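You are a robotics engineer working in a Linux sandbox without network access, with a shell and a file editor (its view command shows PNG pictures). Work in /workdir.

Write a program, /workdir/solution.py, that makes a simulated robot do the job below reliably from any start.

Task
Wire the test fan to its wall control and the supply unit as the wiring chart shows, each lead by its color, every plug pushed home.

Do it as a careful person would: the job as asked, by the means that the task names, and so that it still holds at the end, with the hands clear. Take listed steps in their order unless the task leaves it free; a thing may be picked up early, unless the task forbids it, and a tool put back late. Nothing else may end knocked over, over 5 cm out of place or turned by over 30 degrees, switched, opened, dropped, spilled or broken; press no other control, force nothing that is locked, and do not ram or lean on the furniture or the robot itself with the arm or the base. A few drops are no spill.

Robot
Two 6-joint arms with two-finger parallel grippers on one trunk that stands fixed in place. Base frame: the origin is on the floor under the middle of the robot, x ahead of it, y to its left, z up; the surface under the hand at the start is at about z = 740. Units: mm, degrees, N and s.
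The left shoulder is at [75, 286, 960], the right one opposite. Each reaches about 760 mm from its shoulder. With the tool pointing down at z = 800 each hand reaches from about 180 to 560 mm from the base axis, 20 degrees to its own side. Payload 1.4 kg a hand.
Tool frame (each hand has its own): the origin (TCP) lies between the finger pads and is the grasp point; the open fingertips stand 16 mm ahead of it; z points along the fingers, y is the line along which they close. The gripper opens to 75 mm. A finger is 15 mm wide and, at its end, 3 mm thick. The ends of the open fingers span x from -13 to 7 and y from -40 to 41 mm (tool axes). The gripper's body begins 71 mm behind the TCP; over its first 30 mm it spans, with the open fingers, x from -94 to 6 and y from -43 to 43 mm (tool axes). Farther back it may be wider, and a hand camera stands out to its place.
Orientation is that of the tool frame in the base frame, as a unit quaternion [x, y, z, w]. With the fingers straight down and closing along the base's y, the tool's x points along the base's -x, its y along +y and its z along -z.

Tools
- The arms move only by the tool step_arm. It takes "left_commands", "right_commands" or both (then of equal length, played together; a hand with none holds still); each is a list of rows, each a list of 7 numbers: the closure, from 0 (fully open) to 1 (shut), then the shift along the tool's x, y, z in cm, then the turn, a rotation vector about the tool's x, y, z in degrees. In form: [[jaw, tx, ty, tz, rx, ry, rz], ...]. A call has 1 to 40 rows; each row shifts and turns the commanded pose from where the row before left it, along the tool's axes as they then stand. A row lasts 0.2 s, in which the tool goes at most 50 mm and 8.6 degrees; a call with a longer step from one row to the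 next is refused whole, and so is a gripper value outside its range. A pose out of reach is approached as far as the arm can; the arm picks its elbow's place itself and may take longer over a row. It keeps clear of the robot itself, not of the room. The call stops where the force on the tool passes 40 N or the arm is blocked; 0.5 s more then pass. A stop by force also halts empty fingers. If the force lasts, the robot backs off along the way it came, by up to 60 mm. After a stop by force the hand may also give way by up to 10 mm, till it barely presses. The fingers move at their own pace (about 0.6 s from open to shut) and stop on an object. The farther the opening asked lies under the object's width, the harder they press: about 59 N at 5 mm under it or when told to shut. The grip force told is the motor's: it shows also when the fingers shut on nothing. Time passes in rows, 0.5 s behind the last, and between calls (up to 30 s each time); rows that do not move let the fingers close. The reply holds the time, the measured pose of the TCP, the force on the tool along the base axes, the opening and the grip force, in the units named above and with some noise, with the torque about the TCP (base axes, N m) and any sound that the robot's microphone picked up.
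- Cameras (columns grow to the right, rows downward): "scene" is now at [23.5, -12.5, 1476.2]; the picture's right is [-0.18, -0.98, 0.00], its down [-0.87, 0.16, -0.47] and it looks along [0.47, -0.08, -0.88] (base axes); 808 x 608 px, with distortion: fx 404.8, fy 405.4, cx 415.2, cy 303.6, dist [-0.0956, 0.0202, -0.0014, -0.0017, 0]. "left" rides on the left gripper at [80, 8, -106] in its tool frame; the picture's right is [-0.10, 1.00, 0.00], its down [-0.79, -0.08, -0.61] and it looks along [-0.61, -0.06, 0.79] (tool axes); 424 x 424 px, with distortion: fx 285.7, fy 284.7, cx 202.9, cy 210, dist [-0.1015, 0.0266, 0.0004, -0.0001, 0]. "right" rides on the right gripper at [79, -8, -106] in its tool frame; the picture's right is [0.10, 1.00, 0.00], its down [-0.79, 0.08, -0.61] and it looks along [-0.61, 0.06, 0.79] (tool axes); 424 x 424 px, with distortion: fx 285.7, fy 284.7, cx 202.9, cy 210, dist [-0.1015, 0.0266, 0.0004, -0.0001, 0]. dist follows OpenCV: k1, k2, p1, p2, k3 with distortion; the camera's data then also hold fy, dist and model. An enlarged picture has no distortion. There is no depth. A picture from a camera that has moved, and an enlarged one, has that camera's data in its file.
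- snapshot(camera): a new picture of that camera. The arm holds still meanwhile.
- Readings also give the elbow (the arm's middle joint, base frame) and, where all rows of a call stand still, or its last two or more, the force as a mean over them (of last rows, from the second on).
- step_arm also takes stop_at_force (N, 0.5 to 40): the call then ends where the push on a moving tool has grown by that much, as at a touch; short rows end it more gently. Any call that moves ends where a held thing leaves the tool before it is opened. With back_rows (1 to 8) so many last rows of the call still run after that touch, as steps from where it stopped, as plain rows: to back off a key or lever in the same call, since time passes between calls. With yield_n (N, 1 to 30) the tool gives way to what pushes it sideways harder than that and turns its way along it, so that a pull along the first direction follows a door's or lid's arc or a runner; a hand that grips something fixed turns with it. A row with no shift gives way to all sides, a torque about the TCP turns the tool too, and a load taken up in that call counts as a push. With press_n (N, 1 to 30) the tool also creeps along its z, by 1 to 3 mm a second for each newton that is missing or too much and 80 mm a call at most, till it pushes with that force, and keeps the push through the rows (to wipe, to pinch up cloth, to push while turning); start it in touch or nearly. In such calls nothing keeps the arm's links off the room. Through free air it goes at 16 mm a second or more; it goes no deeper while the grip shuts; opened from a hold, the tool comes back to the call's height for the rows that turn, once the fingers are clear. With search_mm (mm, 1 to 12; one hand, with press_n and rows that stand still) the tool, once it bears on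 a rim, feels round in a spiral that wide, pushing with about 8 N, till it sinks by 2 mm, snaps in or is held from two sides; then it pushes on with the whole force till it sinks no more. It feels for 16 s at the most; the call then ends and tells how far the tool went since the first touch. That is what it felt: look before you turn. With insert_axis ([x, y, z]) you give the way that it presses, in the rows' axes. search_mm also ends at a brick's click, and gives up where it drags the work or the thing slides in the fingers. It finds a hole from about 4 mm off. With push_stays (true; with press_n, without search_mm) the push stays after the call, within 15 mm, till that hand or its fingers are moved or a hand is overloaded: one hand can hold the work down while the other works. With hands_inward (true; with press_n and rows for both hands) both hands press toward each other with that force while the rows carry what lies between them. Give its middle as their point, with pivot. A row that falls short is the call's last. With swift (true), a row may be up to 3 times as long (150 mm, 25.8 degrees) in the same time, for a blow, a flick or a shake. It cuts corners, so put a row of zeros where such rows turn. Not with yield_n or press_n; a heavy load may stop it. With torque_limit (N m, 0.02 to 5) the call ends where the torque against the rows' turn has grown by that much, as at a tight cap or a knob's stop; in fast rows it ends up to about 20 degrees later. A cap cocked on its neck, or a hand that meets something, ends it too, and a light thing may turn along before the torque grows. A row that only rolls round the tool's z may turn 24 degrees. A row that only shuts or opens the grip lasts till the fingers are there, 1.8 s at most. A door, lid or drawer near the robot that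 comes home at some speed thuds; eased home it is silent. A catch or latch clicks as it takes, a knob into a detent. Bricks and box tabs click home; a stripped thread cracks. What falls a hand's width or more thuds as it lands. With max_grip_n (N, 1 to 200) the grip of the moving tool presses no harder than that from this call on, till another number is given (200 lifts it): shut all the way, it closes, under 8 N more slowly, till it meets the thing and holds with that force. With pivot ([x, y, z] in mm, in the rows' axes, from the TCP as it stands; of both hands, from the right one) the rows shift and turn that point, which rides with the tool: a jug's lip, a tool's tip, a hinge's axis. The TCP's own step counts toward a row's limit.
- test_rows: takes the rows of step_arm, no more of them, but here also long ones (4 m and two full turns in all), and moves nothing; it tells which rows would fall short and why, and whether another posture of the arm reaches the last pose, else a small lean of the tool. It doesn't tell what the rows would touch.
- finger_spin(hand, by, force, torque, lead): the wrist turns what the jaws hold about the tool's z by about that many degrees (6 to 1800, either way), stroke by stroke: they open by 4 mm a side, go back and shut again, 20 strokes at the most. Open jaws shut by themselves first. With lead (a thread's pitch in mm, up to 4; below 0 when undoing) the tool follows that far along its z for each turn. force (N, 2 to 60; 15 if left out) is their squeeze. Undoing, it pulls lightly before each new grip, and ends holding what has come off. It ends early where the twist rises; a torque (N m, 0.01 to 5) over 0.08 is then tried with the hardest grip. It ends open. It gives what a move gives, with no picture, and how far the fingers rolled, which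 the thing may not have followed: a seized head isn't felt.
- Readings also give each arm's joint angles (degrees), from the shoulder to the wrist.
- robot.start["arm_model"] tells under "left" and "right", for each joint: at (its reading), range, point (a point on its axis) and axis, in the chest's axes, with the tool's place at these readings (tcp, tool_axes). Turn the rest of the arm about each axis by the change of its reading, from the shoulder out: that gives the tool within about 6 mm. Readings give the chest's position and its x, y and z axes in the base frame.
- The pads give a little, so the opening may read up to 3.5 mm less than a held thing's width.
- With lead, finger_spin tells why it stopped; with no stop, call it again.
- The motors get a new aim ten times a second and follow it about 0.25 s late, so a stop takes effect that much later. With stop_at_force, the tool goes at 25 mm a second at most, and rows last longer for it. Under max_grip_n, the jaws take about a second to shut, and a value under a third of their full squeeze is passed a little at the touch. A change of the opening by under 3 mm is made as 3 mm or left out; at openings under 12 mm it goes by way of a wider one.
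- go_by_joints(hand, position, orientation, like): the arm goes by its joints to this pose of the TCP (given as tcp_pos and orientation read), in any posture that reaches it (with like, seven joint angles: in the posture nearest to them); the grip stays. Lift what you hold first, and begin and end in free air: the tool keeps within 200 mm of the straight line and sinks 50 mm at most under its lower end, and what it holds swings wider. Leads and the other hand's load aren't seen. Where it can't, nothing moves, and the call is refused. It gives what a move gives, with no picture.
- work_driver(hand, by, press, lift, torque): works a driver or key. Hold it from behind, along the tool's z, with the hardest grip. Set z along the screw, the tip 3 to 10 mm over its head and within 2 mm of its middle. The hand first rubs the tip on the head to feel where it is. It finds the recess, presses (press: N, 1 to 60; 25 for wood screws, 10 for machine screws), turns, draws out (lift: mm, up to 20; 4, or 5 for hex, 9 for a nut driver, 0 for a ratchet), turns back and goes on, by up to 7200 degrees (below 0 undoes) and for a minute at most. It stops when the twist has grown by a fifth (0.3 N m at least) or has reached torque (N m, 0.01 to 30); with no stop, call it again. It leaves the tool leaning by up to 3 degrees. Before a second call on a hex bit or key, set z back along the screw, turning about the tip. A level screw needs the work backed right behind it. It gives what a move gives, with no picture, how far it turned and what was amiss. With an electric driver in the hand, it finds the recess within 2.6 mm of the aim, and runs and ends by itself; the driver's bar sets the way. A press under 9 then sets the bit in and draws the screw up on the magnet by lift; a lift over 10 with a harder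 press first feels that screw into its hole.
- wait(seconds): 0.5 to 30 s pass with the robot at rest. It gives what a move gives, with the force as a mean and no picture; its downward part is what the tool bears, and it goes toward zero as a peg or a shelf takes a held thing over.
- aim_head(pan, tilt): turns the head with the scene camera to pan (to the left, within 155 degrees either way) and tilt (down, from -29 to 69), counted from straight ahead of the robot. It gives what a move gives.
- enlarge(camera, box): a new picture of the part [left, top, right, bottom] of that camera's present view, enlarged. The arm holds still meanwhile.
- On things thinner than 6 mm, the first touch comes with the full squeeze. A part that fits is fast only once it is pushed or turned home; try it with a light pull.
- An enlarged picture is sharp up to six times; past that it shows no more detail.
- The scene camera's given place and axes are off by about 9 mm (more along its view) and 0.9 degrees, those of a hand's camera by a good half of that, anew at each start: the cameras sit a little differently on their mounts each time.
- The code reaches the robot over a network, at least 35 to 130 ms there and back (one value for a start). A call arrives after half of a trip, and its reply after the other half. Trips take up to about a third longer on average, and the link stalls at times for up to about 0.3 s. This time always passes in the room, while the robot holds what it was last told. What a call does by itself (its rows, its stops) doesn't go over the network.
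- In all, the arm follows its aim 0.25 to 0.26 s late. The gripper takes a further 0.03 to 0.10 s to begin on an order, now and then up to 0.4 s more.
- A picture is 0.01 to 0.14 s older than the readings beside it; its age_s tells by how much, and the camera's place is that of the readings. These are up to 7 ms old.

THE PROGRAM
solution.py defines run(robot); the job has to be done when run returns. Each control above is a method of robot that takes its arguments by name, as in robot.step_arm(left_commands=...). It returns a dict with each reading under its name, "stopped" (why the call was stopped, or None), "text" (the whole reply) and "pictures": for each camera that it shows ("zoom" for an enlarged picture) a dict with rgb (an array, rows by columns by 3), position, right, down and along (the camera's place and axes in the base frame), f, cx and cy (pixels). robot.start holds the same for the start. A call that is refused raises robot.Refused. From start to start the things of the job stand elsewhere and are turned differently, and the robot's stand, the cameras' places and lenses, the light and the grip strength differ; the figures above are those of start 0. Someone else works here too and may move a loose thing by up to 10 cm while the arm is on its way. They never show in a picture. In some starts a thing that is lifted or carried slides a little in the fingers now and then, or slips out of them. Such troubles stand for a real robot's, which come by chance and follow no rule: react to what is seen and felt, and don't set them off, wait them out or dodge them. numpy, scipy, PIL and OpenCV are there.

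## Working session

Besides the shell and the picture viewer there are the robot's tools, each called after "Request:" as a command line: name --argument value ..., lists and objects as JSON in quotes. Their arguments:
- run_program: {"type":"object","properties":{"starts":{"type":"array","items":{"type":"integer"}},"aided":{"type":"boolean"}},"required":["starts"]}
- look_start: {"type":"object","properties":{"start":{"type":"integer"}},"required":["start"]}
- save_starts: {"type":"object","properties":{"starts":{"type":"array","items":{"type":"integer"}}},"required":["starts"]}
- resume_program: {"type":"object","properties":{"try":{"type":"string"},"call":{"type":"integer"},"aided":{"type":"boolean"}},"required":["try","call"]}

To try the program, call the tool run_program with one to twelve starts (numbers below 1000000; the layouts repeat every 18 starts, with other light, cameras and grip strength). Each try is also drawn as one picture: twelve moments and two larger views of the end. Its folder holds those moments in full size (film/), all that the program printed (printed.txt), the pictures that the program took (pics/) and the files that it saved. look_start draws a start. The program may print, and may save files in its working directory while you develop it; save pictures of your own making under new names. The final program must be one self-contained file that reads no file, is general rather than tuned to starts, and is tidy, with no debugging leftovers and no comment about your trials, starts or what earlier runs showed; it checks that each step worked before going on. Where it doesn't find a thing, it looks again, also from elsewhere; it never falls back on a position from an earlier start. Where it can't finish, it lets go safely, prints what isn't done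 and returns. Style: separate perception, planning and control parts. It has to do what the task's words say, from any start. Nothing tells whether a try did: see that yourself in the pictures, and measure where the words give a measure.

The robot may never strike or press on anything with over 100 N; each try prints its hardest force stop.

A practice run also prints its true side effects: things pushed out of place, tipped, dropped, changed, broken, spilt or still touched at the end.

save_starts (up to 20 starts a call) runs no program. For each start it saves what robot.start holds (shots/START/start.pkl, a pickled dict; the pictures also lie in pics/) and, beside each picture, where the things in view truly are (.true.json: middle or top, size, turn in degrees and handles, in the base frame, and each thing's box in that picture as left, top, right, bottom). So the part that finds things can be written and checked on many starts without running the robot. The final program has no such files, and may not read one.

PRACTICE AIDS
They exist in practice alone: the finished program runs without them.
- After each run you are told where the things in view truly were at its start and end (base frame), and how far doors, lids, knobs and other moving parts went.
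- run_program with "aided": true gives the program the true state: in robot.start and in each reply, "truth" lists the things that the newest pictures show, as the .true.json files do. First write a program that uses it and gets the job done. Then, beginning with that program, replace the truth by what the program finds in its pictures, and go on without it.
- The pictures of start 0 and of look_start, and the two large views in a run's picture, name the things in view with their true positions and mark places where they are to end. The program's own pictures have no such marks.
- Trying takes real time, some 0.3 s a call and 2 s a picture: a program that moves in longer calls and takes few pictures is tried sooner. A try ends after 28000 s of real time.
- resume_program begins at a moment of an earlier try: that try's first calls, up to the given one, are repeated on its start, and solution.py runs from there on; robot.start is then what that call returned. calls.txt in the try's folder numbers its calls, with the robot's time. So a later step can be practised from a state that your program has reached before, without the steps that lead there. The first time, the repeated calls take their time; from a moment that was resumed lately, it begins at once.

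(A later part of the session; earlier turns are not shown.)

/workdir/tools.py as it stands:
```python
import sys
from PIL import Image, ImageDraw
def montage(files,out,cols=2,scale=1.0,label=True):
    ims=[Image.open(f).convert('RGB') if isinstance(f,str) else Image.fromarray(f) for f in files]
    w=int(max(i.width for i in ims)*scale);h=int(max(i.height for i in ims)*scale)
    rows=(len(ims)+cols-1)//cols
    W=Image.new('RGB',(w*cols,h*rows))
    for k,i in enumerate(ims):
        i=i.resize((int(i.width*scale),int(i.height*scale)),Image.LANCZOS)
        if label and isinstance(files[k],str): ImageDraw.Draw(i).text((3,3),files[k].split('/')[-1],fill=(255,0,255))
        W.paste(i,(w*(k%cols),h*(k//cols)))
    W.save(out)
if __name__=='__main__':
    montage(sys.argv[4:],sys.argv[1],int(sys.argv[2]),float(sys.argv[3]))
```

```bash
cd /workdir && cat src/p2_views.py src/p3_things.py
```

```text
# ======================================================================================
# Perception
# ======================================================================================

class View:
    """A picture, its lens and the camera's pose in the frame that the caller works in."""

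    def __init__(self, picture, pose=None):
        self.rgb = np.asarray(picture["rgb"])
        self.log = np.log(self.rgb.astype(np.float32) + 12)
        self.size = np.array(self.rgb.shape[1::-1])
        self.focus = np.array([picture["f"], picture.get("fy", picture["f"])], float)
        self.centre = np.array([picture["cx"], picture["cy"]], float)
        self.distortion = np.array(picture.get("dist", np.zeros(5)), float)
        axes = np.column_stack([picture[name] for name in ("right", "down", "along")])
        self.given_pose = pose_of(picture["position"], Rotation.from_matrix(axes).as_matrix())
        self.pose = self.given_pose if pose is None else pose
        self.local_level = cv2.blur(self.rgb.mean(2, dtype=np.float32), (41, 41)) + 20
        self.vivids = {}

    def vivid(self, sigma):
        """The smoothed logarithm of the picture, with its colours enhanced."""
        if sigma not in self.vivids:
            image = blurred(self.log, sigma)
            self.vivids[sigma] = image + 1.5 * (image - image.mean(2, keepdims=True))
        return self.vivids[sigma]

    def even(self, sigma):
        """The smoothed picture, divided by its local brightness."""
        return blurred(self.rgb.astype(np.float32), sigma) / self.local_level[..., None]

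    def project(self, points):
        local = (np.asarray(points, float) - self.pose[:3, 3]) @ self.pose[:3, :3]
        depth = np.maximum(local[..., 2], 1.0)
        x, y = np.clip(local[..., 0] / depth, -3, 3), np.clip(local[..., 1] / depth, -3, 3)
        k1, k2, p1, p2, k3 = self.distortion
        r2 = x * x + y * y
        gain = 1 + r2 * (k1 + r2 * (k2 + r2 * k3))
        bent = [x * gain + 2 * p1 * x * y + p2 * (r2 + 2 * x * x),
                y * gain + p1 * (r2 + 2 * y * y) + 2 * p2 * x * y]
        return np.stack(bent, -1) * self.focus + self.centre

    def rays(self, pixels):
        flat = ((np.asarray(pixels, float) - self.centre) / self.focus).reshape(-1, 1, 2)
        flat = cv2.undistortPoints(flat, np.eye(3), self.distortion).reshape(-1, 2)
        return unit(np.column_stack([flat, np.ones(len(flat))]) @ self.pose[:3, :3].T)

    def at_height(self, pixels, height):
        rays = self.rays(pixels)
        return self.pose[:3, 3] + rays * (height - self.pose[2, 3]) / np.minimum(rays[:, 2:], -0.05)

    def pixels_per_mm(self, point):
        return self.focus[0] / max(moved(inverse(self.pose), point)[2], 1.0)

    def contains(self, pixels, margin=3):
        return np.all((pixels >= margin) & (pixels <= self.size - 1 - margin), axis=-1)

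    def beside(self, solids):
        """A mask that is 0 on the convex solids, each given by its corners, and 1 elsewhere."""
        free = np.ones(self.rgb.shape[:2], np.float32)
        for solid in solids:
            cv2.fillConvexPoly(free, cv2.convexHull(np.rint(self.project(solid)).astype(np.int32)), 0)
        return free

    def box_around(self, points):
        """The box to enlarge for these points: the picture's shape, six times at the most."""
        pixels = self.project(points)
        low, high = pixels.min(0), pixels.max(0)
        half = np.clip(np.max((high - low) / self.size), 1 / 6, 1) * self.size / 2
        middle = np.clip((low + high) / 2, half, self.size - half)
        return [int(round(v)) for v in (*(middle - half), *(middle + half))]


def blurred(image, sigma):
    return cv2.GaussianBlur(image, (0, 0), sigma)


def sampled(image, pixels):
    """The image's values at sub-pixel places, given as an array of any shape."""
    flat = np.asarray(pixels, np.float32).reshape(-1, 2)
    padded = np.resize(flat, (len(flat) // 256 + 1, 256, 2))
    values = cv2.remap(image, padded, None, cv2.INTER_LINEAR, borderMode=cv2.BORDER_REPLICATE)
    return values.reshape((-1,) + image.shape[2:])[:len(flat)].reshape(np.shape(pixels)[:-1] + image.shape[2:])


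def grid(*axes):
    """All combinations of the axes' values; the last dimension holds the coordinates."""
    return np.stack(np.meshgrid(*axes, indexing="ij"), -1).astype(float)


def box_corners(centre, half):
    return np.asarray(centre) + grid(*[(-1, 1)] * 3).reshape(-1, 3) * half


@dataclass
class Fit:
    """The result of fit_outline; found tells for each point whether an edge lies on it."""
    values: np.ndarray
    spread: np.ndarray
    used: np.ndarray
    found: np.ndarray

    @property
    def support(self):
        return self.found.sum() / max(self.used.sum(), 1)


def fit_outline(image, outline, values, prior, spread, reaches, faint):
    """Move a model's outline onto the image's edges by robust least squares.

    outline(values) gives the pixels, their outward normals and which of them to use. An image
    of one channel must rise outward at the edges; in a colour image any change counts.
    """
    values, spread = np.array(values, float), np.asarray(spread, float)
    for reach in reaches:
        pixels, normals, used = outline(values)
        steps = np.arange(-reach - 1, reach + 1.01, 0.25)
        profile = sampled(image, pixels[:, None] + steps[:, None] * normals[:, None])
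        slope, steps = (profile[:, 8:] - profile[:, :-8]) / 2, steps[4:-4]
        slope = length(slope) / np.sqrt(3) if slope.ndim == 3 else slope
        is_peak = np.zeros(slope.shape, bool)
        is_peak[:, 1:-1] = (slope[:, 1:-1] >= slope[:, :-2]) & (slope[:, 1:-1] > slope[:, 2:])
        merit = np.sqrt(np.maximum(slope, 0)) * is_peak * np.exp(-0.5 * (steps / reach) ** 2)
        best = merit.argmax(1)
        strength = (slope * is_peak)[np.arange(len(best)), best]
        trust = used * np.clip(strength / faint - 0.5, 0, 1)
        slopes = np.column_stack([np.sum((outline(values + step)[0] - pixels) * normals, 1) / 0.01
                                  for step in np.eye(len(values)) * 0.01])
        change, tolerance = np.zeros(len(values)), 0.25 * reach
        for _ in range(5):
            miss = steps[best] - slopes @ change
            weight = trust / (tolerance ** 2 + miss ** 2) ** 2 * tolerance ** 2
            information = slopes.T @ (slopes * weight[:, None]) + np.diag(spread ** -2.0)
            change = np.linalg.solve(information, slopes.T @ (weight * steps[best]) + (prior - values) / spread ** 2)
        values += change
    found = (trust > 0.5) & (np.abs(miss) < 2 * tolerance)
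    return Fit(values, np.sqrt(np.diag(np.linalg.inv(information))), used, found)


def image_normals(view, points, tangents, outward):
    """The pixels of points on a curve, and the curve's normals there in the picture."""
    pixels = view.project(points)
    along = unit(view.project(points + 0.05 * tangents) - pixels)
    normals = along[:, ::-1] * (1, -1)
    side = np.sum((view.project(points + 0.05 * outward) - pixels) * normals, 1)
    return pixels, normals * np.where(side < 0, -1, 1)[:, None]


# ---------------------------------------- sockets -------------------------------------

RING_WAYS = np.array([[0, np.cos(a), np.sin(a)] for a in np.radians(np.arange(0, 360, 10))])


def search_rings(view, sockets, free, reach, changes):
    """The change of the bench's pose under which most ring edges show, by a coarse search."""
    pivot = SOCKETS[sockets].mean(0)
    ys = np.arange(SOCKETS[sockets, 1].min() - reach - 12, SOCKETS[sockets, 1].max() + reach + 13)
    zs = SOCKET_HEIGHT + np.arange(-reach - 12, reach + 13)
    face = grid([0], ys, zs)[0]
    grey = blurred(view.log.mean(2), max(0.6, 0.4 * view.pixels_per_mm(pivot)))
    offsets = grid(np.arange(-12, 13), np.arange(-12, 13))
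    ring = unit(offsets) * np.exp(-0.5 * (length(offsets) - RING_RADIUS) ** 2)[..., None]
    ring = (ring / length(ring).sum()).astype(np.float32)
    best_score, best_change = -np.inf, None
    for change in changes:
        pixels = view.project(moved(nudge(change, pivot), face))
        slope = np.stack(np.gradient(blurred(sampled(grey, pixels), 0.7)), -1)
        slope *= (view.contains(pixels) * sampled(free, pixels) / (length(slope) + 0.025))[..., None]
        response = sum(cv2.filter2D(slope[..., k], -1, ring[..., k]) for k in range(2))
        response = blurred(cv2.dilate(np.maximum(response, 0) ** 2, np.ones((3, 3))), 1.0)
        starts = np.rint(SOCKETS[sockets, 1] - ys[0] - reach).astype(int)
        total = sum(response[k:k + 2 * reach + 1, 12:-12] for k in starts)
        if total.max() > best_score:
            found = np.array([reach, *np.unravel_index(total.argmax(), total.shape)]) - reach
            best_score = total.max()
            best_change = change + np.r_[turn(change[3:])[:3, :3] @ found, 0, 0, 0]
    return best_change


def fit_rings(view, sockets, free, change, spread):
    """Refine a change of the bench's pose, about the sockets' middle, on the rings' edges."""
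    pivot = SOCKETS[sockets].mean(0)
    outward = np.tile(RING_WAYS, (len(sockets), 1))
    rims = np.repeat(SOCKETS[sockets], len(RING_WAYS), 0) + RING_RADIUS * outward
    scale = view.pixels_per_mm(pivot)

    def outline(values):
        pose = nudge(values[:6], pivot)
        ways = outward @ pose[:3, :3].T
        points = moved(pose, rims) + values[6] * ways
        pixels, normals = image_normals(view, points, np.cross(pose[:3, 0], ways), ways)
        return pixels, normals, view.contains(pixels) & (sampled(free, pixels) > 0.99)

    reaches = [max(2.0, mm * scale) for mm in (3.5, 2.5, 1.8, 1.2, 0.8, 0.6, 0.6)]
    grey = blurred(view.log.mean(2), max(0.7, 0.3 * scale))
    return fit_outline(grey, outline, np.r_[change, 0], 0, np.r_[spread, 0.1], reaches, 0.02)


def fitted_bench(sockets, fit):
    """The pose that turns coordinates of the assumed bench frame into those of the real one."""
    return inverse(nudge(fit.values[:6], SOCKETS[sockets].mean(0)))


def rings_seen(fit):
    """For each socket of a ring fit, the share of its rim that was found."""
    return fit.found.reshape(-1, len(RING_WAYS)).mean(1)


def sockets_around(socket):
    return np.flatnonzero(length(SOCKETS - SOCKETS[socket]) < 105)


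def find_sockets(view, free, reach):
    """From a whole picture of a hand camera, the correction of its pose; None if unsure."""
    sockets = np.flatnonzero(view.contains(view.project(SOCKETS), -25))
    if len(sockets) < 2:
        return None
    changes = grid(np.linspace(-0.5, 0.5, 7) * reach, [0], [0], np.linspace(-0.15, 0.15, 7) * reach, [0],
                   np.linspace(-0.1, 0.1, 3) * reach).reshape(-1, 6)
    spread = np.repeat((0.5, 0.15), 3) * reach
    fit = fit_rings(view, sockets, free, search_rings(view, sockets, free, reach, changes), spread)
    return fitted_bench(sockets, fit) if np.sum(rings_seen(fit) > 0.4) >= 2 and fit.support > 0.5 else None


def track_sockets(view, free, sockets):
    """The small correction of a hand camera's pose that these sockets' rings ask for; None if unsure."""
    start = search_rings(view, sockets, free, 9, np.outer((0, -3, 3), np.eye(6)[0]))
    fit = fit_rings(view, sockets, free, start, [2, 4, 4, 0.5, 0.3, 0.3])
    return fitted_bench(sockets, fit) if rings_seen(fit).sum() > 0.7 and fit.support > 0.5 else None


def guess_benches(view, count=3):
    """Likely poses of the bench in the base frame, from the supply unit's yellow label."""
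    cell = 4.0
    places = grid(np.arange(0, 1100, cell), np.arange(-800, 800, cell), [BENCH_TOP + UNIT_HEIGHT])[:, :, 0]
    pixels = view.project(places)
    red, green, blue = np.moveaxis(sampled(blurred(view.log, 1.0), pixels), -1, 0)
    yellow = np.minimum(red, green) - blue
    offsets = grid(np.arange(-18, 19), np.arange(-18, 19), [0])[:, :, 0] * cell
    yaws, scores = np.arange(-90, 90, 3), []
    for yaw in yaws:
        deep, wide, _ = np.moveaxis(moved(turn(-Z * yaw), offsets), -1, 0)
        in_deep, in_wide = np.abs(deep) < LABEL_SIZE[1] / 2, np.abs(wide) < LABEL_SIZE[0] / 2
        parts = [in_deep & in_wide]
        parts += [in_wide & (np.abs(side * deep - LABEL_SIZE[1] / 2 - 6) < 5) for side in (1, -1)]
        parts += [in_deep & (np.abs(side * wide - LABEL_SIZE[0] / 2 - 7) < 6) for side in (1, -1)]
        inside, *rims = [cv2.filter2D(yellow, -1, np.float32(part / part.sum())) for part in parts]
        scores.append(inside - (np.max(rims, 0) + np.mean(rims, 0)) / 2)
    best, guesses = np.max(scores, 0) * view.contains(pixels), []
    for _ in range(count):
        at = np.unravel_index(best.argmax(), best.shape)
        yaw = yaws[np.argmax([score[at] for score in scores])]
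        yaw += 180 * (abs(wrapped(yaw - heading(places[at]))) > 90)
        guesses.append(level_pose(places[at], yaw) @ shift(-LABEL_CENTRE))
        best[length(places - places[at]) < 80] = 0
    return guesses


def confirm_bench(view):
    """The correction of a guessed bench frame, from a close view of its sockets; None if they don't show."""
    sockets, middle = np.arange(len(SOCKETS)), SOCKETS.mean(0)
    sight, free = unit(middle - view.pose[:3, 3]), view.beside([])
    changes = [np.r_[moved(nudge(np.r_[sight * farther, 0, 0, yaw], LABEL_CENTRE), middle) - middle, 0, 0, yaw]
               for yaw in np.arange(-5, 5.1, 0.5) for farther in (-10, 0, 10)]
    fit = fit_rings(view, sockets, free, search_rings(view, sockets, free, 18, changes), [20, 20, 10, 0.7, 0.7, 5])
    return fitted_bench(sockets, fit) if np.sum(rings_seen(fit) > 0.7) >= 8 else None


# ---------------------------------------- fingers -------------------------------------

# Cross-sections of a finger in the heel frame: z, how far it reaches along -x, its thickness.
FINGER_SECTIONS = np.array([(0, 10.5, 2.9), (-13, 28, 5.1), (-27.5, 40, 7.55), (-45, 62, 14.8),
                            (-67, 75, 24), (-85, 75, 27)])


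def fit_camera_mount(view, opening):
    """The hand camera's pose in the heel frame, from the fingers' outline; None if unsure."""
    nominal = view.pose
    corners = np.array([(0, 0.3, 0)] + [(0, thick, z) for z, _, thick in FINGER_SECTIONS[[0, 2, 4]]])
    shares = (np.linspace(0.3, 0.7, 8), np.linspace(0.1, 0.9, 16), np.linspace(0.08, 0.9, 24))
    points = np.concatenate([a + np.outer(s, b - a) for a, b, s in zip(corners, corners[1:], shares)])
    tangents = np.repeat(unit(np.diff(corners, axis=0)), [len(s) for s in shares], 0)
    points, tangents, outward = (np.concatenate([a, a * (1, -1, 1)])
                                 for a in (points + Y * opening / 2, tangents, np.cross(X, tangents)))
    grey = blurred(view.log.mean(2), 1.0)
    offsets = grid(np.arange(-15, 16), np.arange(-15, 16), np.arange(-20, 21, 2)).reshape(-1, 3) @ nominal[:3, :3].T
    pixels = view.project(points[::2] - offsets[:, None])
    across = image_normals(view, points, tangents, outward)[1][::2] * 1.2 * view.pixels_per_mm(np.zeros(3))
    contrast = np.clip(sampled(grey, pixels + across) - sampled(grey, pixels - across), -0.3, 0.5)
    start = offsets[np.argmax((contrast * view.contains(pixels)).sum(1))]

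    def outline(values):
        view.pose = nudge(values) @ nominal
        pixels, normals = image_normals(view, points, tangents, outward)
        return pixels, normals, view.contains(pixels)

    fit = fit_outline(view.even(1.0).mean(2), outline, np.r_[start, 0, 0, 0], 0,
                      [8, 8, 8, 0.5, 0.5, 0.8], [6, 4, 3, 2, 2], 0.03)
    return nudge(fit.values) @ nominal if fit.support > 0.7 else None


def beside_fingers(view, heel, opening, margin=0.7):
    """A mask of a hand camera's picture that is 0 on the gripper and 1 elsewhere."""
    solids = [box_corners((-45, 0, -92), (45, 45, 10))]
    for side, pair in product((1, -1), zip(FINGER_SECTIONS, FINGER_SECTIONS[1:])):
        solids.append([(x, side * (opening / 2 + y), z + margin) for z, reach, thick in pair
                       for x in (0, -reach) for y in (-margin, thick + margin)])
    return view.beside(moved(heel, solid) for solid in solids)


# ---------------------------------------- plugs and cords -----------------------------

HUES = {"red": unit([2, -1, -1]), "green": unit([-1.3, 1.8, -0.5]), "blue": unit([-1, -0.15, 1.15])}


def ramp(values, low, high):
    return np.clip((values - low) / (high - low), 0, 1).astype(np.float32)


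def bare_bench(view):
    """A mask that is 1 where the view shows the bench top, clear of the units."""
    columns, rows = (np.arange(2, size, 4) for size in view.size)
    ground, eye = view.at_height(grid(columns, rows), 0), view.pose[:3, 3]
    x, y, _ = ground.T
    bare = (x > BENCH_FRONT + 4) & (x < UNIT_DEPTH) & (y > BENCH_RIGHT + 4) & (y < BENCH_LEFT - 4)
    for centre, half in FIXTURES:
        low, high = ((centre + side * (half + 1.5) - eye) / (ground - eye + 1e-9) for side in (-1, 1))
        bare &= np.maximum(np.minimum(low, high).max(1), 0) > np.maximum(low, high).min(1)
    return cv2.resize(np.float32(bare).reshape(len(columns), -1).T, tuple(view.size))


def disc(diameter):
    return cv2.getStructuringElement(cv2.MORPH_ELLIPSE, (int(diameter) // 2 * 2 + 1,) * 2)


def tints(rgb, on_bench, pixels_per_mm):
    """For each lead's colour, how much each pixel looks like it, judged against the grey bench."""
    smooth = blurred(rgb.astype(np.float32), max(0.6, 0.35 * pixels_per_mm))
    grey, chroma = np.log(smooth.mean(2) + 12), np.log(smooth + 12)
    ground = cv2.resize(grey, None, fx=0.8 / pixels_per_mm, fy=0.8 / pixels_per_mm, interpolation=cv2.INTER_AREA)
    ground = cv2.morphologyEx(cv2.morphologyEx(ground, cv2.MORPH_CLOSE, disc(21)), cv2.MORPH_OPEN, disc(21))
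    light = grey - cv2.resize(ground, grey.shape[::-1])
    chroma -= chroma.mean(2, keepdims=True)
    chroma -= np.median(chroma[on_bench | ~on_bench.any()], 0)
    strength = length(chroma) + 1e-6
    result = {colour: ramp(strength, 0.17, 0.38) * ramp(chroma @ hue / strength, 0.7, 0.88)
              for colour, hue in HUES.items()}
    plain = ramp(strength, 0.34, 0.2)
    result["white"] = plain * ramp(light, 0.03, 0.2)
    shadows = cv2.dilate(ramp(np.max(list(result.values()), 0), 0.6, 1), disc(7 * pixels_per_mm))
    dark = plain * ramp(light + 0.35 * shadows, -0.3, -0.7)
    result["black"] = cv2.morphologyEx(dark, cv2.MORPH_CLOSE, disc(4.5 * pixels_per_mm))  # across its gloss
    return result


def plug_scores(view, tint, middles, yaws):
    """How well level plugs with these body middles and headings cover the tinted pixels."""
    axes, sight = level_way(yaws), unit(middles - view.pose[:3, 3])
    across = np.cross(axes, sight)
    overhang = np.abs(np.sum(axes * sight, 1)) / length(across) * BODY_RADIUS

    def mean(alongs, acrosses, beyond=0.0):
        along, aside = grid(alongs, acrosses).reshape(-1, 2).T
        points = (middles[:, None] + (along + beyond * overhang[:, None])[..., None] * axes[:, None]
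                  + aside[:, None] * unit(across)[:, None])
        return sampled(tint, view.project(points)).mean(1)

    half = BODY_LENGTH / 2
    stripes = [mean(np.linspace(2 - half, half - 2, 5), [aside]) for aside in (-3.6, 0, 3.6)]
    body = (np.mean(stripes, 0) + np.minimum(stripes[0], stripes[2])) / 2
    sleeve = mean((-half - 4, -half - 8, -half - 13, -half - 18), (-0.8, 0.8))
    beside = mean(np.linspace(-half - 10, half, 5), (-8, 8))
    ahead = mean((half + 2, half + 5), (-4, 4), beyond=0.8)
    return 0.7 * body + 0.3 * sleeve - 0.45 * beside - 0.3 * ahead


def search_plug(view, tint, middle, reach, step, yaws):
    """The best level plug with its body's middle within reach of a place: (score, pose)."""
    span = np.arange(-reach, reach + 0.1, step)
    tries = grid(span, span, [0], yaws).reshape(-1, 4)
    scores = plug_scores(view, tint, middle + tries[:, :3], tries[:, 3])
    best = tries[scores.argmax()]
    return scores.max(), level_pose(middle + best[:3], best[3]) @ shift(X * BODY_LENGTH / 2)


def body_middle(plug):
    return moved(plug, -X * BODY_LENGTH / 2)


PLUG_FLANKS = np.array([(x, BODY_RADIUS) for x in np.linspace(1.5 - BODY_LENGTH, -1.5, 12)]
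                       + [(-BODY_LENGTH - SLEEVE_LENGTH * s, np.interp(s, (0, 1), SLEEVE_RADII))
                          for s in (0.35, 0.6, 0.85)]
                       + [(x, PIN_RADIUS) for x in (3, 6, 9, 11.5)])
PLUG_PIVOT = -X * BODY_LENGTH * 0.75
PLUG_RIMS = np.array([(x, radius, np.radians(angle)) for x, radius, step
                      in ((0, BODY_RADIUS, 10), (-BODY_LENGTH, BODY_RADIUS, 10), (-BODY_LENGTH, SLEEVE_RADII[0], 15))
                      for angle in np.arange(step / 2 - 180, 180, step)])
PLUG_SILHOUETTE = np.r_[np.ones(2 * len(PLUG_FLANKS), bool), PLUG_RIMS[:, 0] == 0]


def plug_outline(view, plug):
    """The flanks and the rims of a plug: pixels, normals, whether they show."""
    eye = moved(inverse(plug), view.pose[:3, 3])
    near, distance = unit(eye * (0, 1, 1)), max(length(eye[1:]), 2 * BODY_RADIUS)
    flanks = [np.c_[PLUG_FLANKS, side * np.arccos(PLUG_FLANKS[:, 1] / distance)] for side in (1, -1)]
    xs, radii, angles = np.concatenate([*flanks, PLUG_RIMS]).T
    ways = np.outer(np.cos(angles), near) + np.outer(np.sin(angles), np.cross(X, near))
    points = np.outer(xs, X) + radii[:, None] * ways
    on_rim = np.arange(len(xs)) >= 2 * len(PLUG_FLANKS)
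    end_in_view = np.where(xs == 0, eye[0] > 0, eye[0] < -BODY_LENGTH)
    rim_shows = np.where(radii == BODY_RADIUS,
                         (np.cos(angles) > BODY_RADIUS / distance) | (end_in_view & (np.abs(np.sin(angles)) > 0.65)),
                         (eye[0] < -2 * distance) & (np.cos(angles) > -0.4))
    to_body = (np.clip(xs, -BODY_LENGTH, 0) - xs) / (eye[0] - xs + 1e-9)
    behind_body = (to_body > 0) & (length((points + to_body[:, None] * (eye - points))[:, 1:]) < BODY_RADIUS + 0.5)
    tangents = np.where(on_rim[:, None], np.cross(X, ways), X)
    pixels, normals = image_normals(view, moved(plug, points), tangents @ plug[:3, :3].T, ways @ plug[:3, :3].T)
    return pixels, normals, np.where(on_rim, rim_shows, ~behind_body) & view.contains(pixels)


def changed_plug(plug, change):
    """A plug's pose after a change of its x, y, z, pitch and yaw."""
    return plug @ nudge(np.r_[change[:3], 0, change[3:]], PLUG_PIVOT)


def fit_plug(view, free, plug, spread, start):
    """Refine a change of a plug's pose on its outline; spread is that of x, y, z, pitch and yaw in its frame."""
    scale = view.pixels_per_mm(plug[:3, 3])

    def outline(values):
        pixels, normals, shows = plug_outline(view, changed_plug(plug, values))
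        return pixels, normals, shows & (sampled(free, pixels) > 0.99)

    return fit_outline(view.even(max(0.7, 0.18 * scale)), outline, start, 0, spread,
                       [max(2.0, mm * scale) for mm in (0.5, 0.4, 0.4)], 0.015)


def plug_solid(plug, margin=0.5):
    """Points whose hull covers a plug's body and sleeve."""
    rings = ((0, BODY_RADIUS), (-BODY_LENGTH, BODY_RADIUS), (-BODY_LENGTH - SLEEVE_LENGTH, SLEEVE_RADII[1]))
    return moved(plug, np.concatenate([X * x + RING_WAYS * (radius + margin) for x, radius in rings]))


def edge_scores(view, free, plug, changes, width=2.5, wanted=True):
    """How well the picture's edges follow a plug's outline after each of these changes, which differ little."""
    mean, image, scores = changes.mean(0), view.vivid(width / 2), []
    pixels, normals, shows = plug_outline(view, changed_plug(plug, mean))
    shows &= wanted
    slopes = np.array([plug_outline(view, changed_plug(plug, mean + step))[0] - pixels for step in np.eye(5)])
    for batch in np.array_split(changes - mean, len(changes) // 2000 + 1):
        places = (pixels[shows] + np.tensordot(batch, slopes[:, shows], 1)).astype(np.float32)
        across, along = (length(sampled(image, places + way) - sampled(image, places - way))
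                         for way in (width * normals[shows], width * normals[shows, ::-1] * (1, -1)))
        scores.append(np.sum(((across - along) / (across + along + 0.1) - 0.15) * sampled(free, places), 1))
    return np.concatenate(scores)


def locate_plug(looks, expected, spread):
    """Search, from coarse to fine, for a plug's outline within a spread of its expected pose: (pose, support).

    The looks are views from one place, each with its mask.
    """
    sight = unit(PLUG_PIVOT - moved(inverse(expected), looks[0][0].pose[:3, 3]))
    ways = np.eye(5)
    ways[0, :3], ways[2, :3] = sight, unit(np.cross(sight, Y))
    spans, change = 2 * length(ways * spread), np.zeros(5)
    for steps, width in (((8, 0.7, 0.7, 2, 3), 4), ((2.5, 0.3, 0.3, 0.7, 1), 2.5)):
        changes = change + grid(*(np.arange(-(span // step), span // step + 1) * step
                                  for span, step in zip(spans, steps))).reshape(-1, 5) @ ways
        scores = sum(edge_scores(*look, expected, changes, width) for look in looks) - 0.5 * length(changes / spread) ** 2
        spans, change = np.minimum(spans, steps), changes[scores.argmax()]
    fits = [fit_plug(*look, expected, spread, change) for look in looks]
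    change = np.average([fit.values for fit in fits], 0, [fit.support ** 2 + 1e-6 for fit in fits])
    return changed_plug(expected, change), fits[-1].support


def at_height(plug, eye, height):
    """The shift along the line of sight from an eye that brings a plug's middle to a height."""
    sight = body_middle(plug) - eye
    return sight * (height - body_middle(plug)[2]) / sight[2]


def sight_plug(view, free, colour, expected, reach, swing):
    """A lying plug near its expected pose, as a hand camera sees it; None if it isn't there."""
    middle = body_middle(expected)
    tint = tints(view.rgb, (free * bare_bench(view)) > 0.5, view.pixels_per_mm(middle))[colour] * free
    yaws = heading(expected[:3, 0]) + np.arange(-swing, swing + 1, 4)
    score, rough = search_plug(view, tint, middle, reach, 2.0, yaws)
    plug, support = locate_plug([(view, free)], rough, (7, 1.5, 2, 2.5, 4))
    if support < 0.3 or score + support < 0.85:
        return None
    middle = body_middle(plug) + at_height(plug, view.pose[:3, 3], middle[2])
    return level_pose(middle, heading(plug[:3, 0])) @ shift(X * BODY_LENGTH / 2)


def fit_plug_in_hand(looks, expected, spread):
    """The plug between the fingers, from looks in the heel frame; None if unsure.

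    The camera looks almost along the plug. Its distance is judged from its size and, where
    that agrees, more exactly from its expected height over the fingertips.
    """
    plug, support = locate_plug(looks, expected, spread)
    slide = at_height(inverse(expected) @ plug, moved(inverse(expected), looks[0][0].pose[:3, 3]), 0)
    slide *= 0.8 / (1 + (length(slide) / 10) ** 4)
    return shift(expected[:3, :3] @ slide) @ plug if support > 0.33 else None


def socket_gap(view, socket):
    """By how much the plug in a socket stands out of it; None if there is no plug."""
    gap, aside, pitch, yaw = grid(np.arange(-2, 12.1, 0.5), (-0.6, 0, 0.6), np.arange(-9, 4, 3),
                                  np.arange(-6, 7, 1.5)).reshape(-1, 4).T
    lever = np.radians(gap - PLUG_PIVOT[0])
    changes = np.column_stack([-gap, aside - lever * yaw, lever * pitch, pitch, yaw])
    scores = edge_scores(view, view.beside([]), shift(SOCKETS[socket]), changes, 1.6)
    scores -= 2 * (pitch ** 2 + yaw ** 2) / (4 + over(gap)) ** 2
    return gap[scores.argmax()] if scores.max() > 8 else None
```

```bash
cd /workdir && cat exp/hooks.py exp/logger.py; cat dev2.py; cat exp/v_plan.py exp/t_seat.py
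```

```text
# ---- dev hooks (not part of the final program)
def _describe(a):
    n=type(a).__name__
    if n=='Relay': return '%s %s %s at %s op %d lean %s by %s yaw %.0f'%(n,a.hand,a.colour,a.taken[:2,3].round(),a.opening,np.degrees(np.arcsin(a.taken[2,:2])).round(),(a.laid-a.taken)[:2,3].round(),turn_of(a.laid@inverse(a.taken))[2])
    return '%s %s %s ->%d roll %d'%(n,a.hand,a.colour,a.socket,a.roll)+(' from %s %.0f'%(a.plug[:2,3].round(),heading(a.plug[:3,0])) if n=='PlugIn' else ' gap %.1f'%a.gap)
_L=[None]
def _n():
    L=_L[0]; return len(L.log) if isinstance(L,Logged) else L.i
def _wrap(owner,name,after=None,before=None):
    f=owner[name] if isinstance(owner,dict) else getattr(owner,name)
    def g(*a,**k):
        if before: before(*a,**k)
        r=f(*a,**k)
        if after: after(r,*a,**k)
        return r
    owner.__setitem__(name,g) if isinstance(owner,dict) else setattr(owner,name,g)
_wrap(Job,'do',before=lambda j,a:print('== %d t%.0f'%(_n(),j.link.reading['clock']),_describe(a)),after=lambda r,j,a:isinstance(_L[0],Logged) and _L[0].save())
_wrap(Job,'survey',after=lambda r,j:print('-- %d survey'%_n(),' '.join('%s:%d%s'%(l.colour,arc_lengths(l.cord)[-1],''.join('S' if l.sockets[e] is not None else 'p' if l.plugs[e] is not None else '?' for e in(0,1))) for l in j.leads),{k:round(float(g),1) for k,g in j.gaps.items() if g}))
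_wrap(Job,'leave_plug',before=lambda j,arm,a,i:print('   LEFT',a.socket,'snapped' if i.snapped else 'NOT snapped %.1f'%i.tip[0]))
def _lb(c,reading,pose,spread,lasting=True):
    if lasting: e=c.true_pose(reading); print('   %d learn'%_n(),spread[0],(pose-e)[:3,3].round(1),turn_of(pose@inverse(e)).round(1))
_wrap(Calibration,'learn',before=_lb)
_wrap(Insertion,'watch',after=lambda r,s:print('    %d d %.1f'%(_n(),s.tip[0]),s.spot[1:].round(1),'rear',s.on_axis(-24)[1:].round(1),'lag %.0f'%s.arm.lag[0]))
_wrap(Insertion,'push',after=lambda r,s,tip,force:print('     F',force.round(1),'SNAP' if s.snapped else ''))
_wrap(globals(),'plug_in_hand',after=lambda r,*a,**k:print('   %d in hand'%_n(),off_grasp(r).round(1),turn_of(PLUG_GRASP@r).round(1)))
_wrap(globals(),'sight_plug',after=lambda r,v,f,c,e,*a:print('   %d sight'%_n(),None if r is None else ((body_middle(r)-body_middle(e)).round(1),turn_of(r@inverse(e)).round(0))))
_wrap(globals(),'sight_leads',after=lambda r,*a:print('   %d sight_leads'%_n(),r))
_wrap(globals(),'touch_down',after=lambda r,arm,h:print('   %d touch z %.1f lag %.1f'%(_n(),arm.pose[2,3],arm.lag[2])))
_wrap(Arm,'open_to',after=lambda r,arm,o:o==0 and print('   width',arm.opening))
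_run=run
def run(robot):
    L=_L[0]=robot if type(robot).__name__=='Replay' else Logged(robot)
    try: _run(L)
    except Exception: _tb.print_exc()
    if L is not robot: L.save(); print(' \n'*3000)
_S=[]
_wrap(globals(),'find_leads',after=lambda r,v,*a:_S.append(dict(n=_n(),jpg=cv2.imencode('.jpg',v.rgb)[1],cam=dict(f=v.focus[0],cx=v.centre[0],cy=v.centre[1],position=v.pose[:3,3],right=-Y,down=-X,along=-Z),leads=[(l.colour,l.cord,l.plugs,l.sockets) for l in r])))
def _keep(r,j):
    _S[-1].update(action=None if r is None else (type(r).__name__,dict(vars(r))),base=j.base,gaps=dict(j.gaps),steady={h:a.calibration.steady.copy() for h,a in j.arms.items()})
_wrap(Job,'next_action',after=_keep)
_wrap(Job,'survey',after=lambda r,j:_pickle.dump(_S,open(getattr(_L[0],'__dict__',{}).get('d','.')+'/surveys.pkl','wb')))
_C=[]; _K=[0]
_wrap(Link,'picture',after=lambda *a:_K.__setitem__(0,_K[0]+1))
def _case(name):
    def f(r,v,free,*a):
        if isinstance(v,list): a=(free,*a); v,free=v[-1]
        if r is None and 'sockets' in name: print('   %d %s None'%(_n(),name))
        a=[[(l.colour,l.cord,l.plugs,l.sockets) for l in x] if isinstance(x,list) and x and isinstance(x[0],Lead) else x for x in a]
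        _C.append(dict(name=name,n=_n(),k=_K[0]-1,pose=v.pose.copy(),free=cv2.imencode('.png',np.uint8(free*255))[1],args=a,result=r,action=_S[-1].get('action') if _S else None))
    _wrap(globals(),name,after=f)
for _x in('sight_plug','sight_leads','fit_plug_in_hand','find_sockets','track_sockets'): _case(_x)
def _dump(*a):
    d=getattr(_L[0],'__dict__',{}).get('d','.'); _pickle.dump(_C,open(d+'/cases.pkl','wb'))
    if d=='.': _pickle.dump(_S,open('surveys.pkl','wb'))
_wrap(Job,'do',after=_dump)

_G={}
_wrap(globals(),'socket_gap',after=lambda r,v,s:_G.__setitem__(s,r))
_wrap(Job,'check_sockets',after=lambda r,j:print('   gaps',' '.join('-' if g is None else '%.1f'%g for g in _G.values())))

import pickle as _pickle, time as _time, traceback as _tb
np.set_printoptions(precision=2,suppress=True,linewidth=200)
class Logged:
    def __init__(s,robot): s._r=robot; s.start=robot.start; s.Refused=robot.Refused; s.log=[]; s.truth=robot.start.get('truth')
    def __getattr__(s,name):
        def f(**k):
            try: r=getattr(s._r,name)(**k)
            except s.Refused: s.log.append((name,k,None,None)); raise
            if 'truth' in r: s.truth=r['truth']
            s.log.append((name,k,{a:(b if a!='pictures' else {c:{x:y for x,y in d.items() if x!='rgb'} for c,d in b.items()}) for a,b in r.items()},None))
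            return r
        return f
    def save(s): _pickle.dump(s.log,open('log.pkl','wb')); _pickle.dump(dict(s.start),open('start.pkl','wb'))
import sys,glob,os,pickle,json,time; sys.path.insert(0,"/workdir")
for _f in sorted(glob.glob('/workdir/src/p*.py')): exec(compile(open(_f).read(),_f,'exec'))
from PIL import Image
from tools import montage
np.set_printoptions(precision=2,suppress=True,linewidth=170)
def loadd(f):
    f=f.replace('.png','').replace('.json','')
    d=json.load(open(f+'.json')); d['rgb']=np.array(Image.open(f+'.png').convert('RGB')); return d
def rpose(r,h): return pose_of(r[h+'_tcp_pos'],Rotation.from_quat(r[h+'_orientation']).as_matrix())
def dots(im,px,col,r=0):
    for p in np.reshape(px,(-1,2)):
        if r: cv2.circle(im,(int(round(p[0])),int(round(p[1]))),r,col,1)
        elif 0<=round(p[0])<im.shape[1] and 0<=round(p[1])<im.shape[0]: im[int(round(p[1])),int(round(p[0]))]=col
def oldlog(d):
    L=pickle.load(open(d+'/log.pkl','rb')); fs=[f for f in sorted(glob.glob(d+'/pics/*.png')) if '/000_' not in f]; r=None;k=0
    for i,(n,kw,rep,cmd) in enumerate(L):
        if 'left_tcp_pos' in rep: r=rep
        if n in('snapshot','enlarge'): yield fs[k],kw['camera'],r,cmd; k+=1
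if os.path.exists('/workdir/pics/m.png'): os.remove('/workdir/pics/m.png')
def mount_of(s,h):
    st=pickle.load(open(f'/workdir/shots/{s}/start.pkl','rb'))
    v=View(st['pictures'][h]); v.pose=inverse(rpose(st,h)@shift(HEEL))@v.given_pose
    return fit_camera_mount(v,st[h+'_width'])
def up(v,k=2,gain=1):
    return cv2.resize(np.clip(v.rgb*float(gain),0,255).astype(np.uint8),None,fx=k,fy=k,interpolation=cv2.INTER_CUBIC)
class Replay:
    """plays a logged run back to the program"""
    class Refused(Exception): pass
    class End(BaseException): pass
    def __init__(s,d,stop=None):
        s.d=d; s.L=pickle.load(open(d+'/log.pkl','rb')); s.i=0; s.stop=stop
        if os.path.exists(d+'/start.pkl'): s.start=pickle.load(open(d+'/start.pkl','rb'))
        else: s.start=pickle.load(open('/workdir/shots/%s/start.pkl'%d.split('start')[-1],'rb'))
        s.fs=[f for f in sorted(glob.glob(d+'/pics/*.png'),key=lambda f:int(os.path.basename(f).split('_')[0])) if '/000_' not in f]; s.k=0
    def __getattr__(s,name):
        def f(**k):
            if s.i>=len(s.L) or s.i==s.stop: raise Replay.End()
            n,kw,rep,_=s.L[s.i]; s.i+=1
            if n!=name: print('replay diverges at',s.i,n,name); raise Replay.End()
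            if rep is None: raise s.Refused('logged refusal')
            rep=dict(rep)
            if n in('snapshot','enlarge'):
                s.file=s.fs[s.k]; s.k+=1
                rep['pictures']={c:dict(d,rgb=np.array(Image.open(s.file).convert('RGB'))) for c,d in rep['pictures'].items()}
            return rep
        return f
COL=dict(green=(0,255,0),white=(255,0,255),black=(255,255,0),red=(0,255,255),blue=(255,128,0))
def draw_leads(v,leads,im=None):
    im=v.rgb.copy() if im is None else im
    for l in leads:
        dots(im,v.project(l.cord[::2]),COL[l.colour],1)
        for e in l.loose:
            if l.plugs[e] is not None: a,b=np.int32(v.project(moved(l.plugs[e],[(-30,0,0),(14,0,0)]))); cv2.arrowedLine(im,tuple(a),tuple(b),COL[l.colour],2,tipLength=.3)
            else: dots(im,v.project(l.cord[-e]),COL[l.colour],14)
    return im
def describe(a):
    n=type(a).__name__
    if n=='Relay': return '%s %s %s at %s op %d lean %s by %s yaw %.0f'%(n,a.hand,a.colour,a.taken[:2,3].round(),a.opening,np.degrees(np.arcsin(a.taken[2,:2])).round(),(a.laid-a.taken)[:2,3].round(),turn_of(a.laid@inverse(a.taken))[2])
    return '%s %s %s ->%d roll %d'%(n,a.hand,a.colour,a.socket,a.roll)+(' from %s %.0f'%(a.plug[:2,3].round(),heading(a.plug[:3,0])) if n=='PlugIn' else '')

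def sub(f,a,b):
    f=glob.glob('/workdir/src/'+f+'*')[0]; s=open(f).read(); assert s.count(a)==1,(f,a,s.count(a)); open(f,'w').write(s.replace(a,b))
def cases(name,runs='0*'):
    for f in sorted(glob.glob('/workdir/runs/%s/cases.pkl'%(runs.replace('_','_start') if '_' in runs else runs+'_*'))):
        d=os.path.dirname(f); fs=[x for x in sorted(glob.glob(d+'/pics/*.png'),key=lambda f:int(os.path.basename(f).split('_')[0])) if '/000_' not in x]
        for c in pickle.load(open(f,'rb')):
            if c['name']==name and c['k']<len(fs): yield dict(c,file=fs[c['k']],dir=d,id=os.path.basename(d).replace('start','')+':%d'%c['n'])
def view_of(c): return View(loadd(c['file']),c['pose'].copy()),np.float32(cv2.imdecode(c['free'],0)/255)
def label(im,t,s=.6): cv2.putText(im,t,(3,int(28*s)),0,s,(0,0,0),3); cv2.putText(im,t,(3,int(28*s)),0,s,(255,255,0),1); return im

def planner_at(name,refind=False):
    d,k=name.split(':'); d='/workdir/runs/'+d.replace('_','_start'); S=pickle.load(open(d+'/surveys.pkl','rb')); s=S[int(k)]
    p=s if 'base' in s else S[int(k)-1]; st=pickle.load(open(d+'/start.pkl','rb'))
    arms={h:Calibration(Kinematics(st,h)) for h in HANDS if p['steady'][h].any()}
    for h,a in arms.items(): a.base=p['base']; a.steady=p['steady'][h]
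    leads=[Lead(*l) for l in s['leads']]; gaps={x:0 for l in leads for x in l.sockets if x is not None}
    v=View(dict(s['cam'],rgb=cv2.imdecode(s['jpg'],1)))
    if refind: leads=find_leads(v,v.beside([]),{x:WIRING[x] for x in gaps})
    return Planner(Room(p['base'],gaps),arms,WIRING,leads,gaps,Counter(),[]),v

def surv(name):
    s=pickle.load(open('/workdir/surv/%s.pkl'%name,'rb')); v=View(dict(s['cam'],rgb=cv2.imdecode(s['png'],1)))
    return s,v,v.beside(s['hide'])
def surv_names(pat='*'): return sorted(os.path.basename(f)[:-4] for f in glob.glob('/workdir/surv/%s.pkl'%pat))
def crop(v,p,im=None,r=45,k=2):
    im=v.rgb if im is None else im
    return cv2.resize(cv2.getRectSubPix(im,(2*r,2*r),tuple(map(float,v.project(p)))),None,fx=k,fy=k,interpolation=cv2.INTER_CUBIC)
# python3 exp/v_plan.py 016_15:8 ...: planned action with predicted shape, and the headings each arm can pick
exec(open('/workdir/dev2.py').read())
ims=[]
for name in sys.argv[1:]:
    P,v=planner_at(name,True); t=time.time(); A=[]
    for a in P.actions():
        if P.whole_route(a) is not None: A.append(a)
        if len(A)==2: break
    print(name,'%.1fs'%(time.time()-t),[describe(a) for a in A]); im=draw_leads(v,P.leads)
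    if os.environ.get('FAN'):
        G=grid(np.arange(-240,-20,50),np.arange(-650,151,50),[6],np.arange(0,360,10))
        for h,c,r in(('left',(255,255,255),22),('right',(0,0,0),14)):
            if h not in P.arms: continue
            ok=P.taking_shortfall(h,level_pose(G[...,:3],G[...,3]))==0
            for g in G[ok]: cv2.line(im,*map(tuple,np.int32(v.project([g[:3]+(r-7)*level_way(g[3]),g[:3]+r*level_way(g[3])]))),c,1)
    for a in A[:1]:
        lead=[l for l in P.leads if l.colour==a.colour][0]; ch=Chain(lead)
        if isinstance(a,Relay):
            link=np.argmin([length((ch.middle(i)-a.taken[:3,3])[:2]) for i in range(len(ch.nodes)-1)]); M=a.laid@inverse(a.taken)
            N=ch.dragged(link,(moved(M,ch.middle(link))-ch.middle(link))[None],turn_of(M)[2:])[0]
            cv2.polylines(im,[np.int32(v.project(N))],False,(255,0,255),3); dots(im,v.project(a.taken[:3,3]),(255,255,0),12); dots(im,v.project(a.laid[:3,3]),(255,0,255),12)
        elif isinstance(a,PlugIn): dots(im,v.project(a.plug[:3,3]),(0,255,0),25)
    ims.append(label(im,name,1))
montage(ims,'/workdir/pics/m.png',2,.68)
# python3 exp/t_seat.py RUN: true depth of each seated plug through time
exec(open('/workdir/dev2.py').read())
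for d in sorted(glob.glob('/workdir/runs/%s*'%sys.argv[1].replace('_','_start')),key=lambda d:int(d.split('start')[1])):
    L=pickle.load(open(d+'/log.pkl','rb')); S=pickle.load(open(d+'/surveys.pkl','rb')); base=S[0]['base']
    TT=[(i,r[2]['truth']) for i,r in enumerate(L) if r[2] and r[1].get('camera')=='scene' and 'truth' in r[2]]
    get=lambda T:[t for t in T if t['name'].endswith('plug') and t['centre'][2]>778]
    T=max((T for _,T in TT[-6:]),key=lambda T:len(get(T)))
    Q=moved(base,[t['centre'] for t in get(T)]); N=[t['name'].split()[0] for t in get(T)]
    W=SOCKETS[[(length(SOCKETS-q)+1e3*(np.array(WIRING)!=n)).argmin() for q,n in zip(Q,N)]]-12*X
    a,b=(Q-Q.mean(0))@(1,1j,0),(W-W.mean(0))@(1,1j,0); yaw=np.degrees(np.angle(np.sum(b*a.conj())))
    true=level_pose(W.mean(0),yaw)@shift(-Q.mean(0))@base; H={}
    for i,T in TT:
        for t in get(T):
            c=moved(true,t['centre']); j=int(length(SOCKETS-12*X-c).argmin()); g=round(-12-c[0],1)
            if not H.get(j) or abs(H[j][-1][1]-g)>.3: H.setdefault(j,[]).append((i,float(g)))
    print(os.path.basename(d),{j:H[j] for j in sorted(H) if len(H[j])>1 or H[j][0][1]>.8})
```

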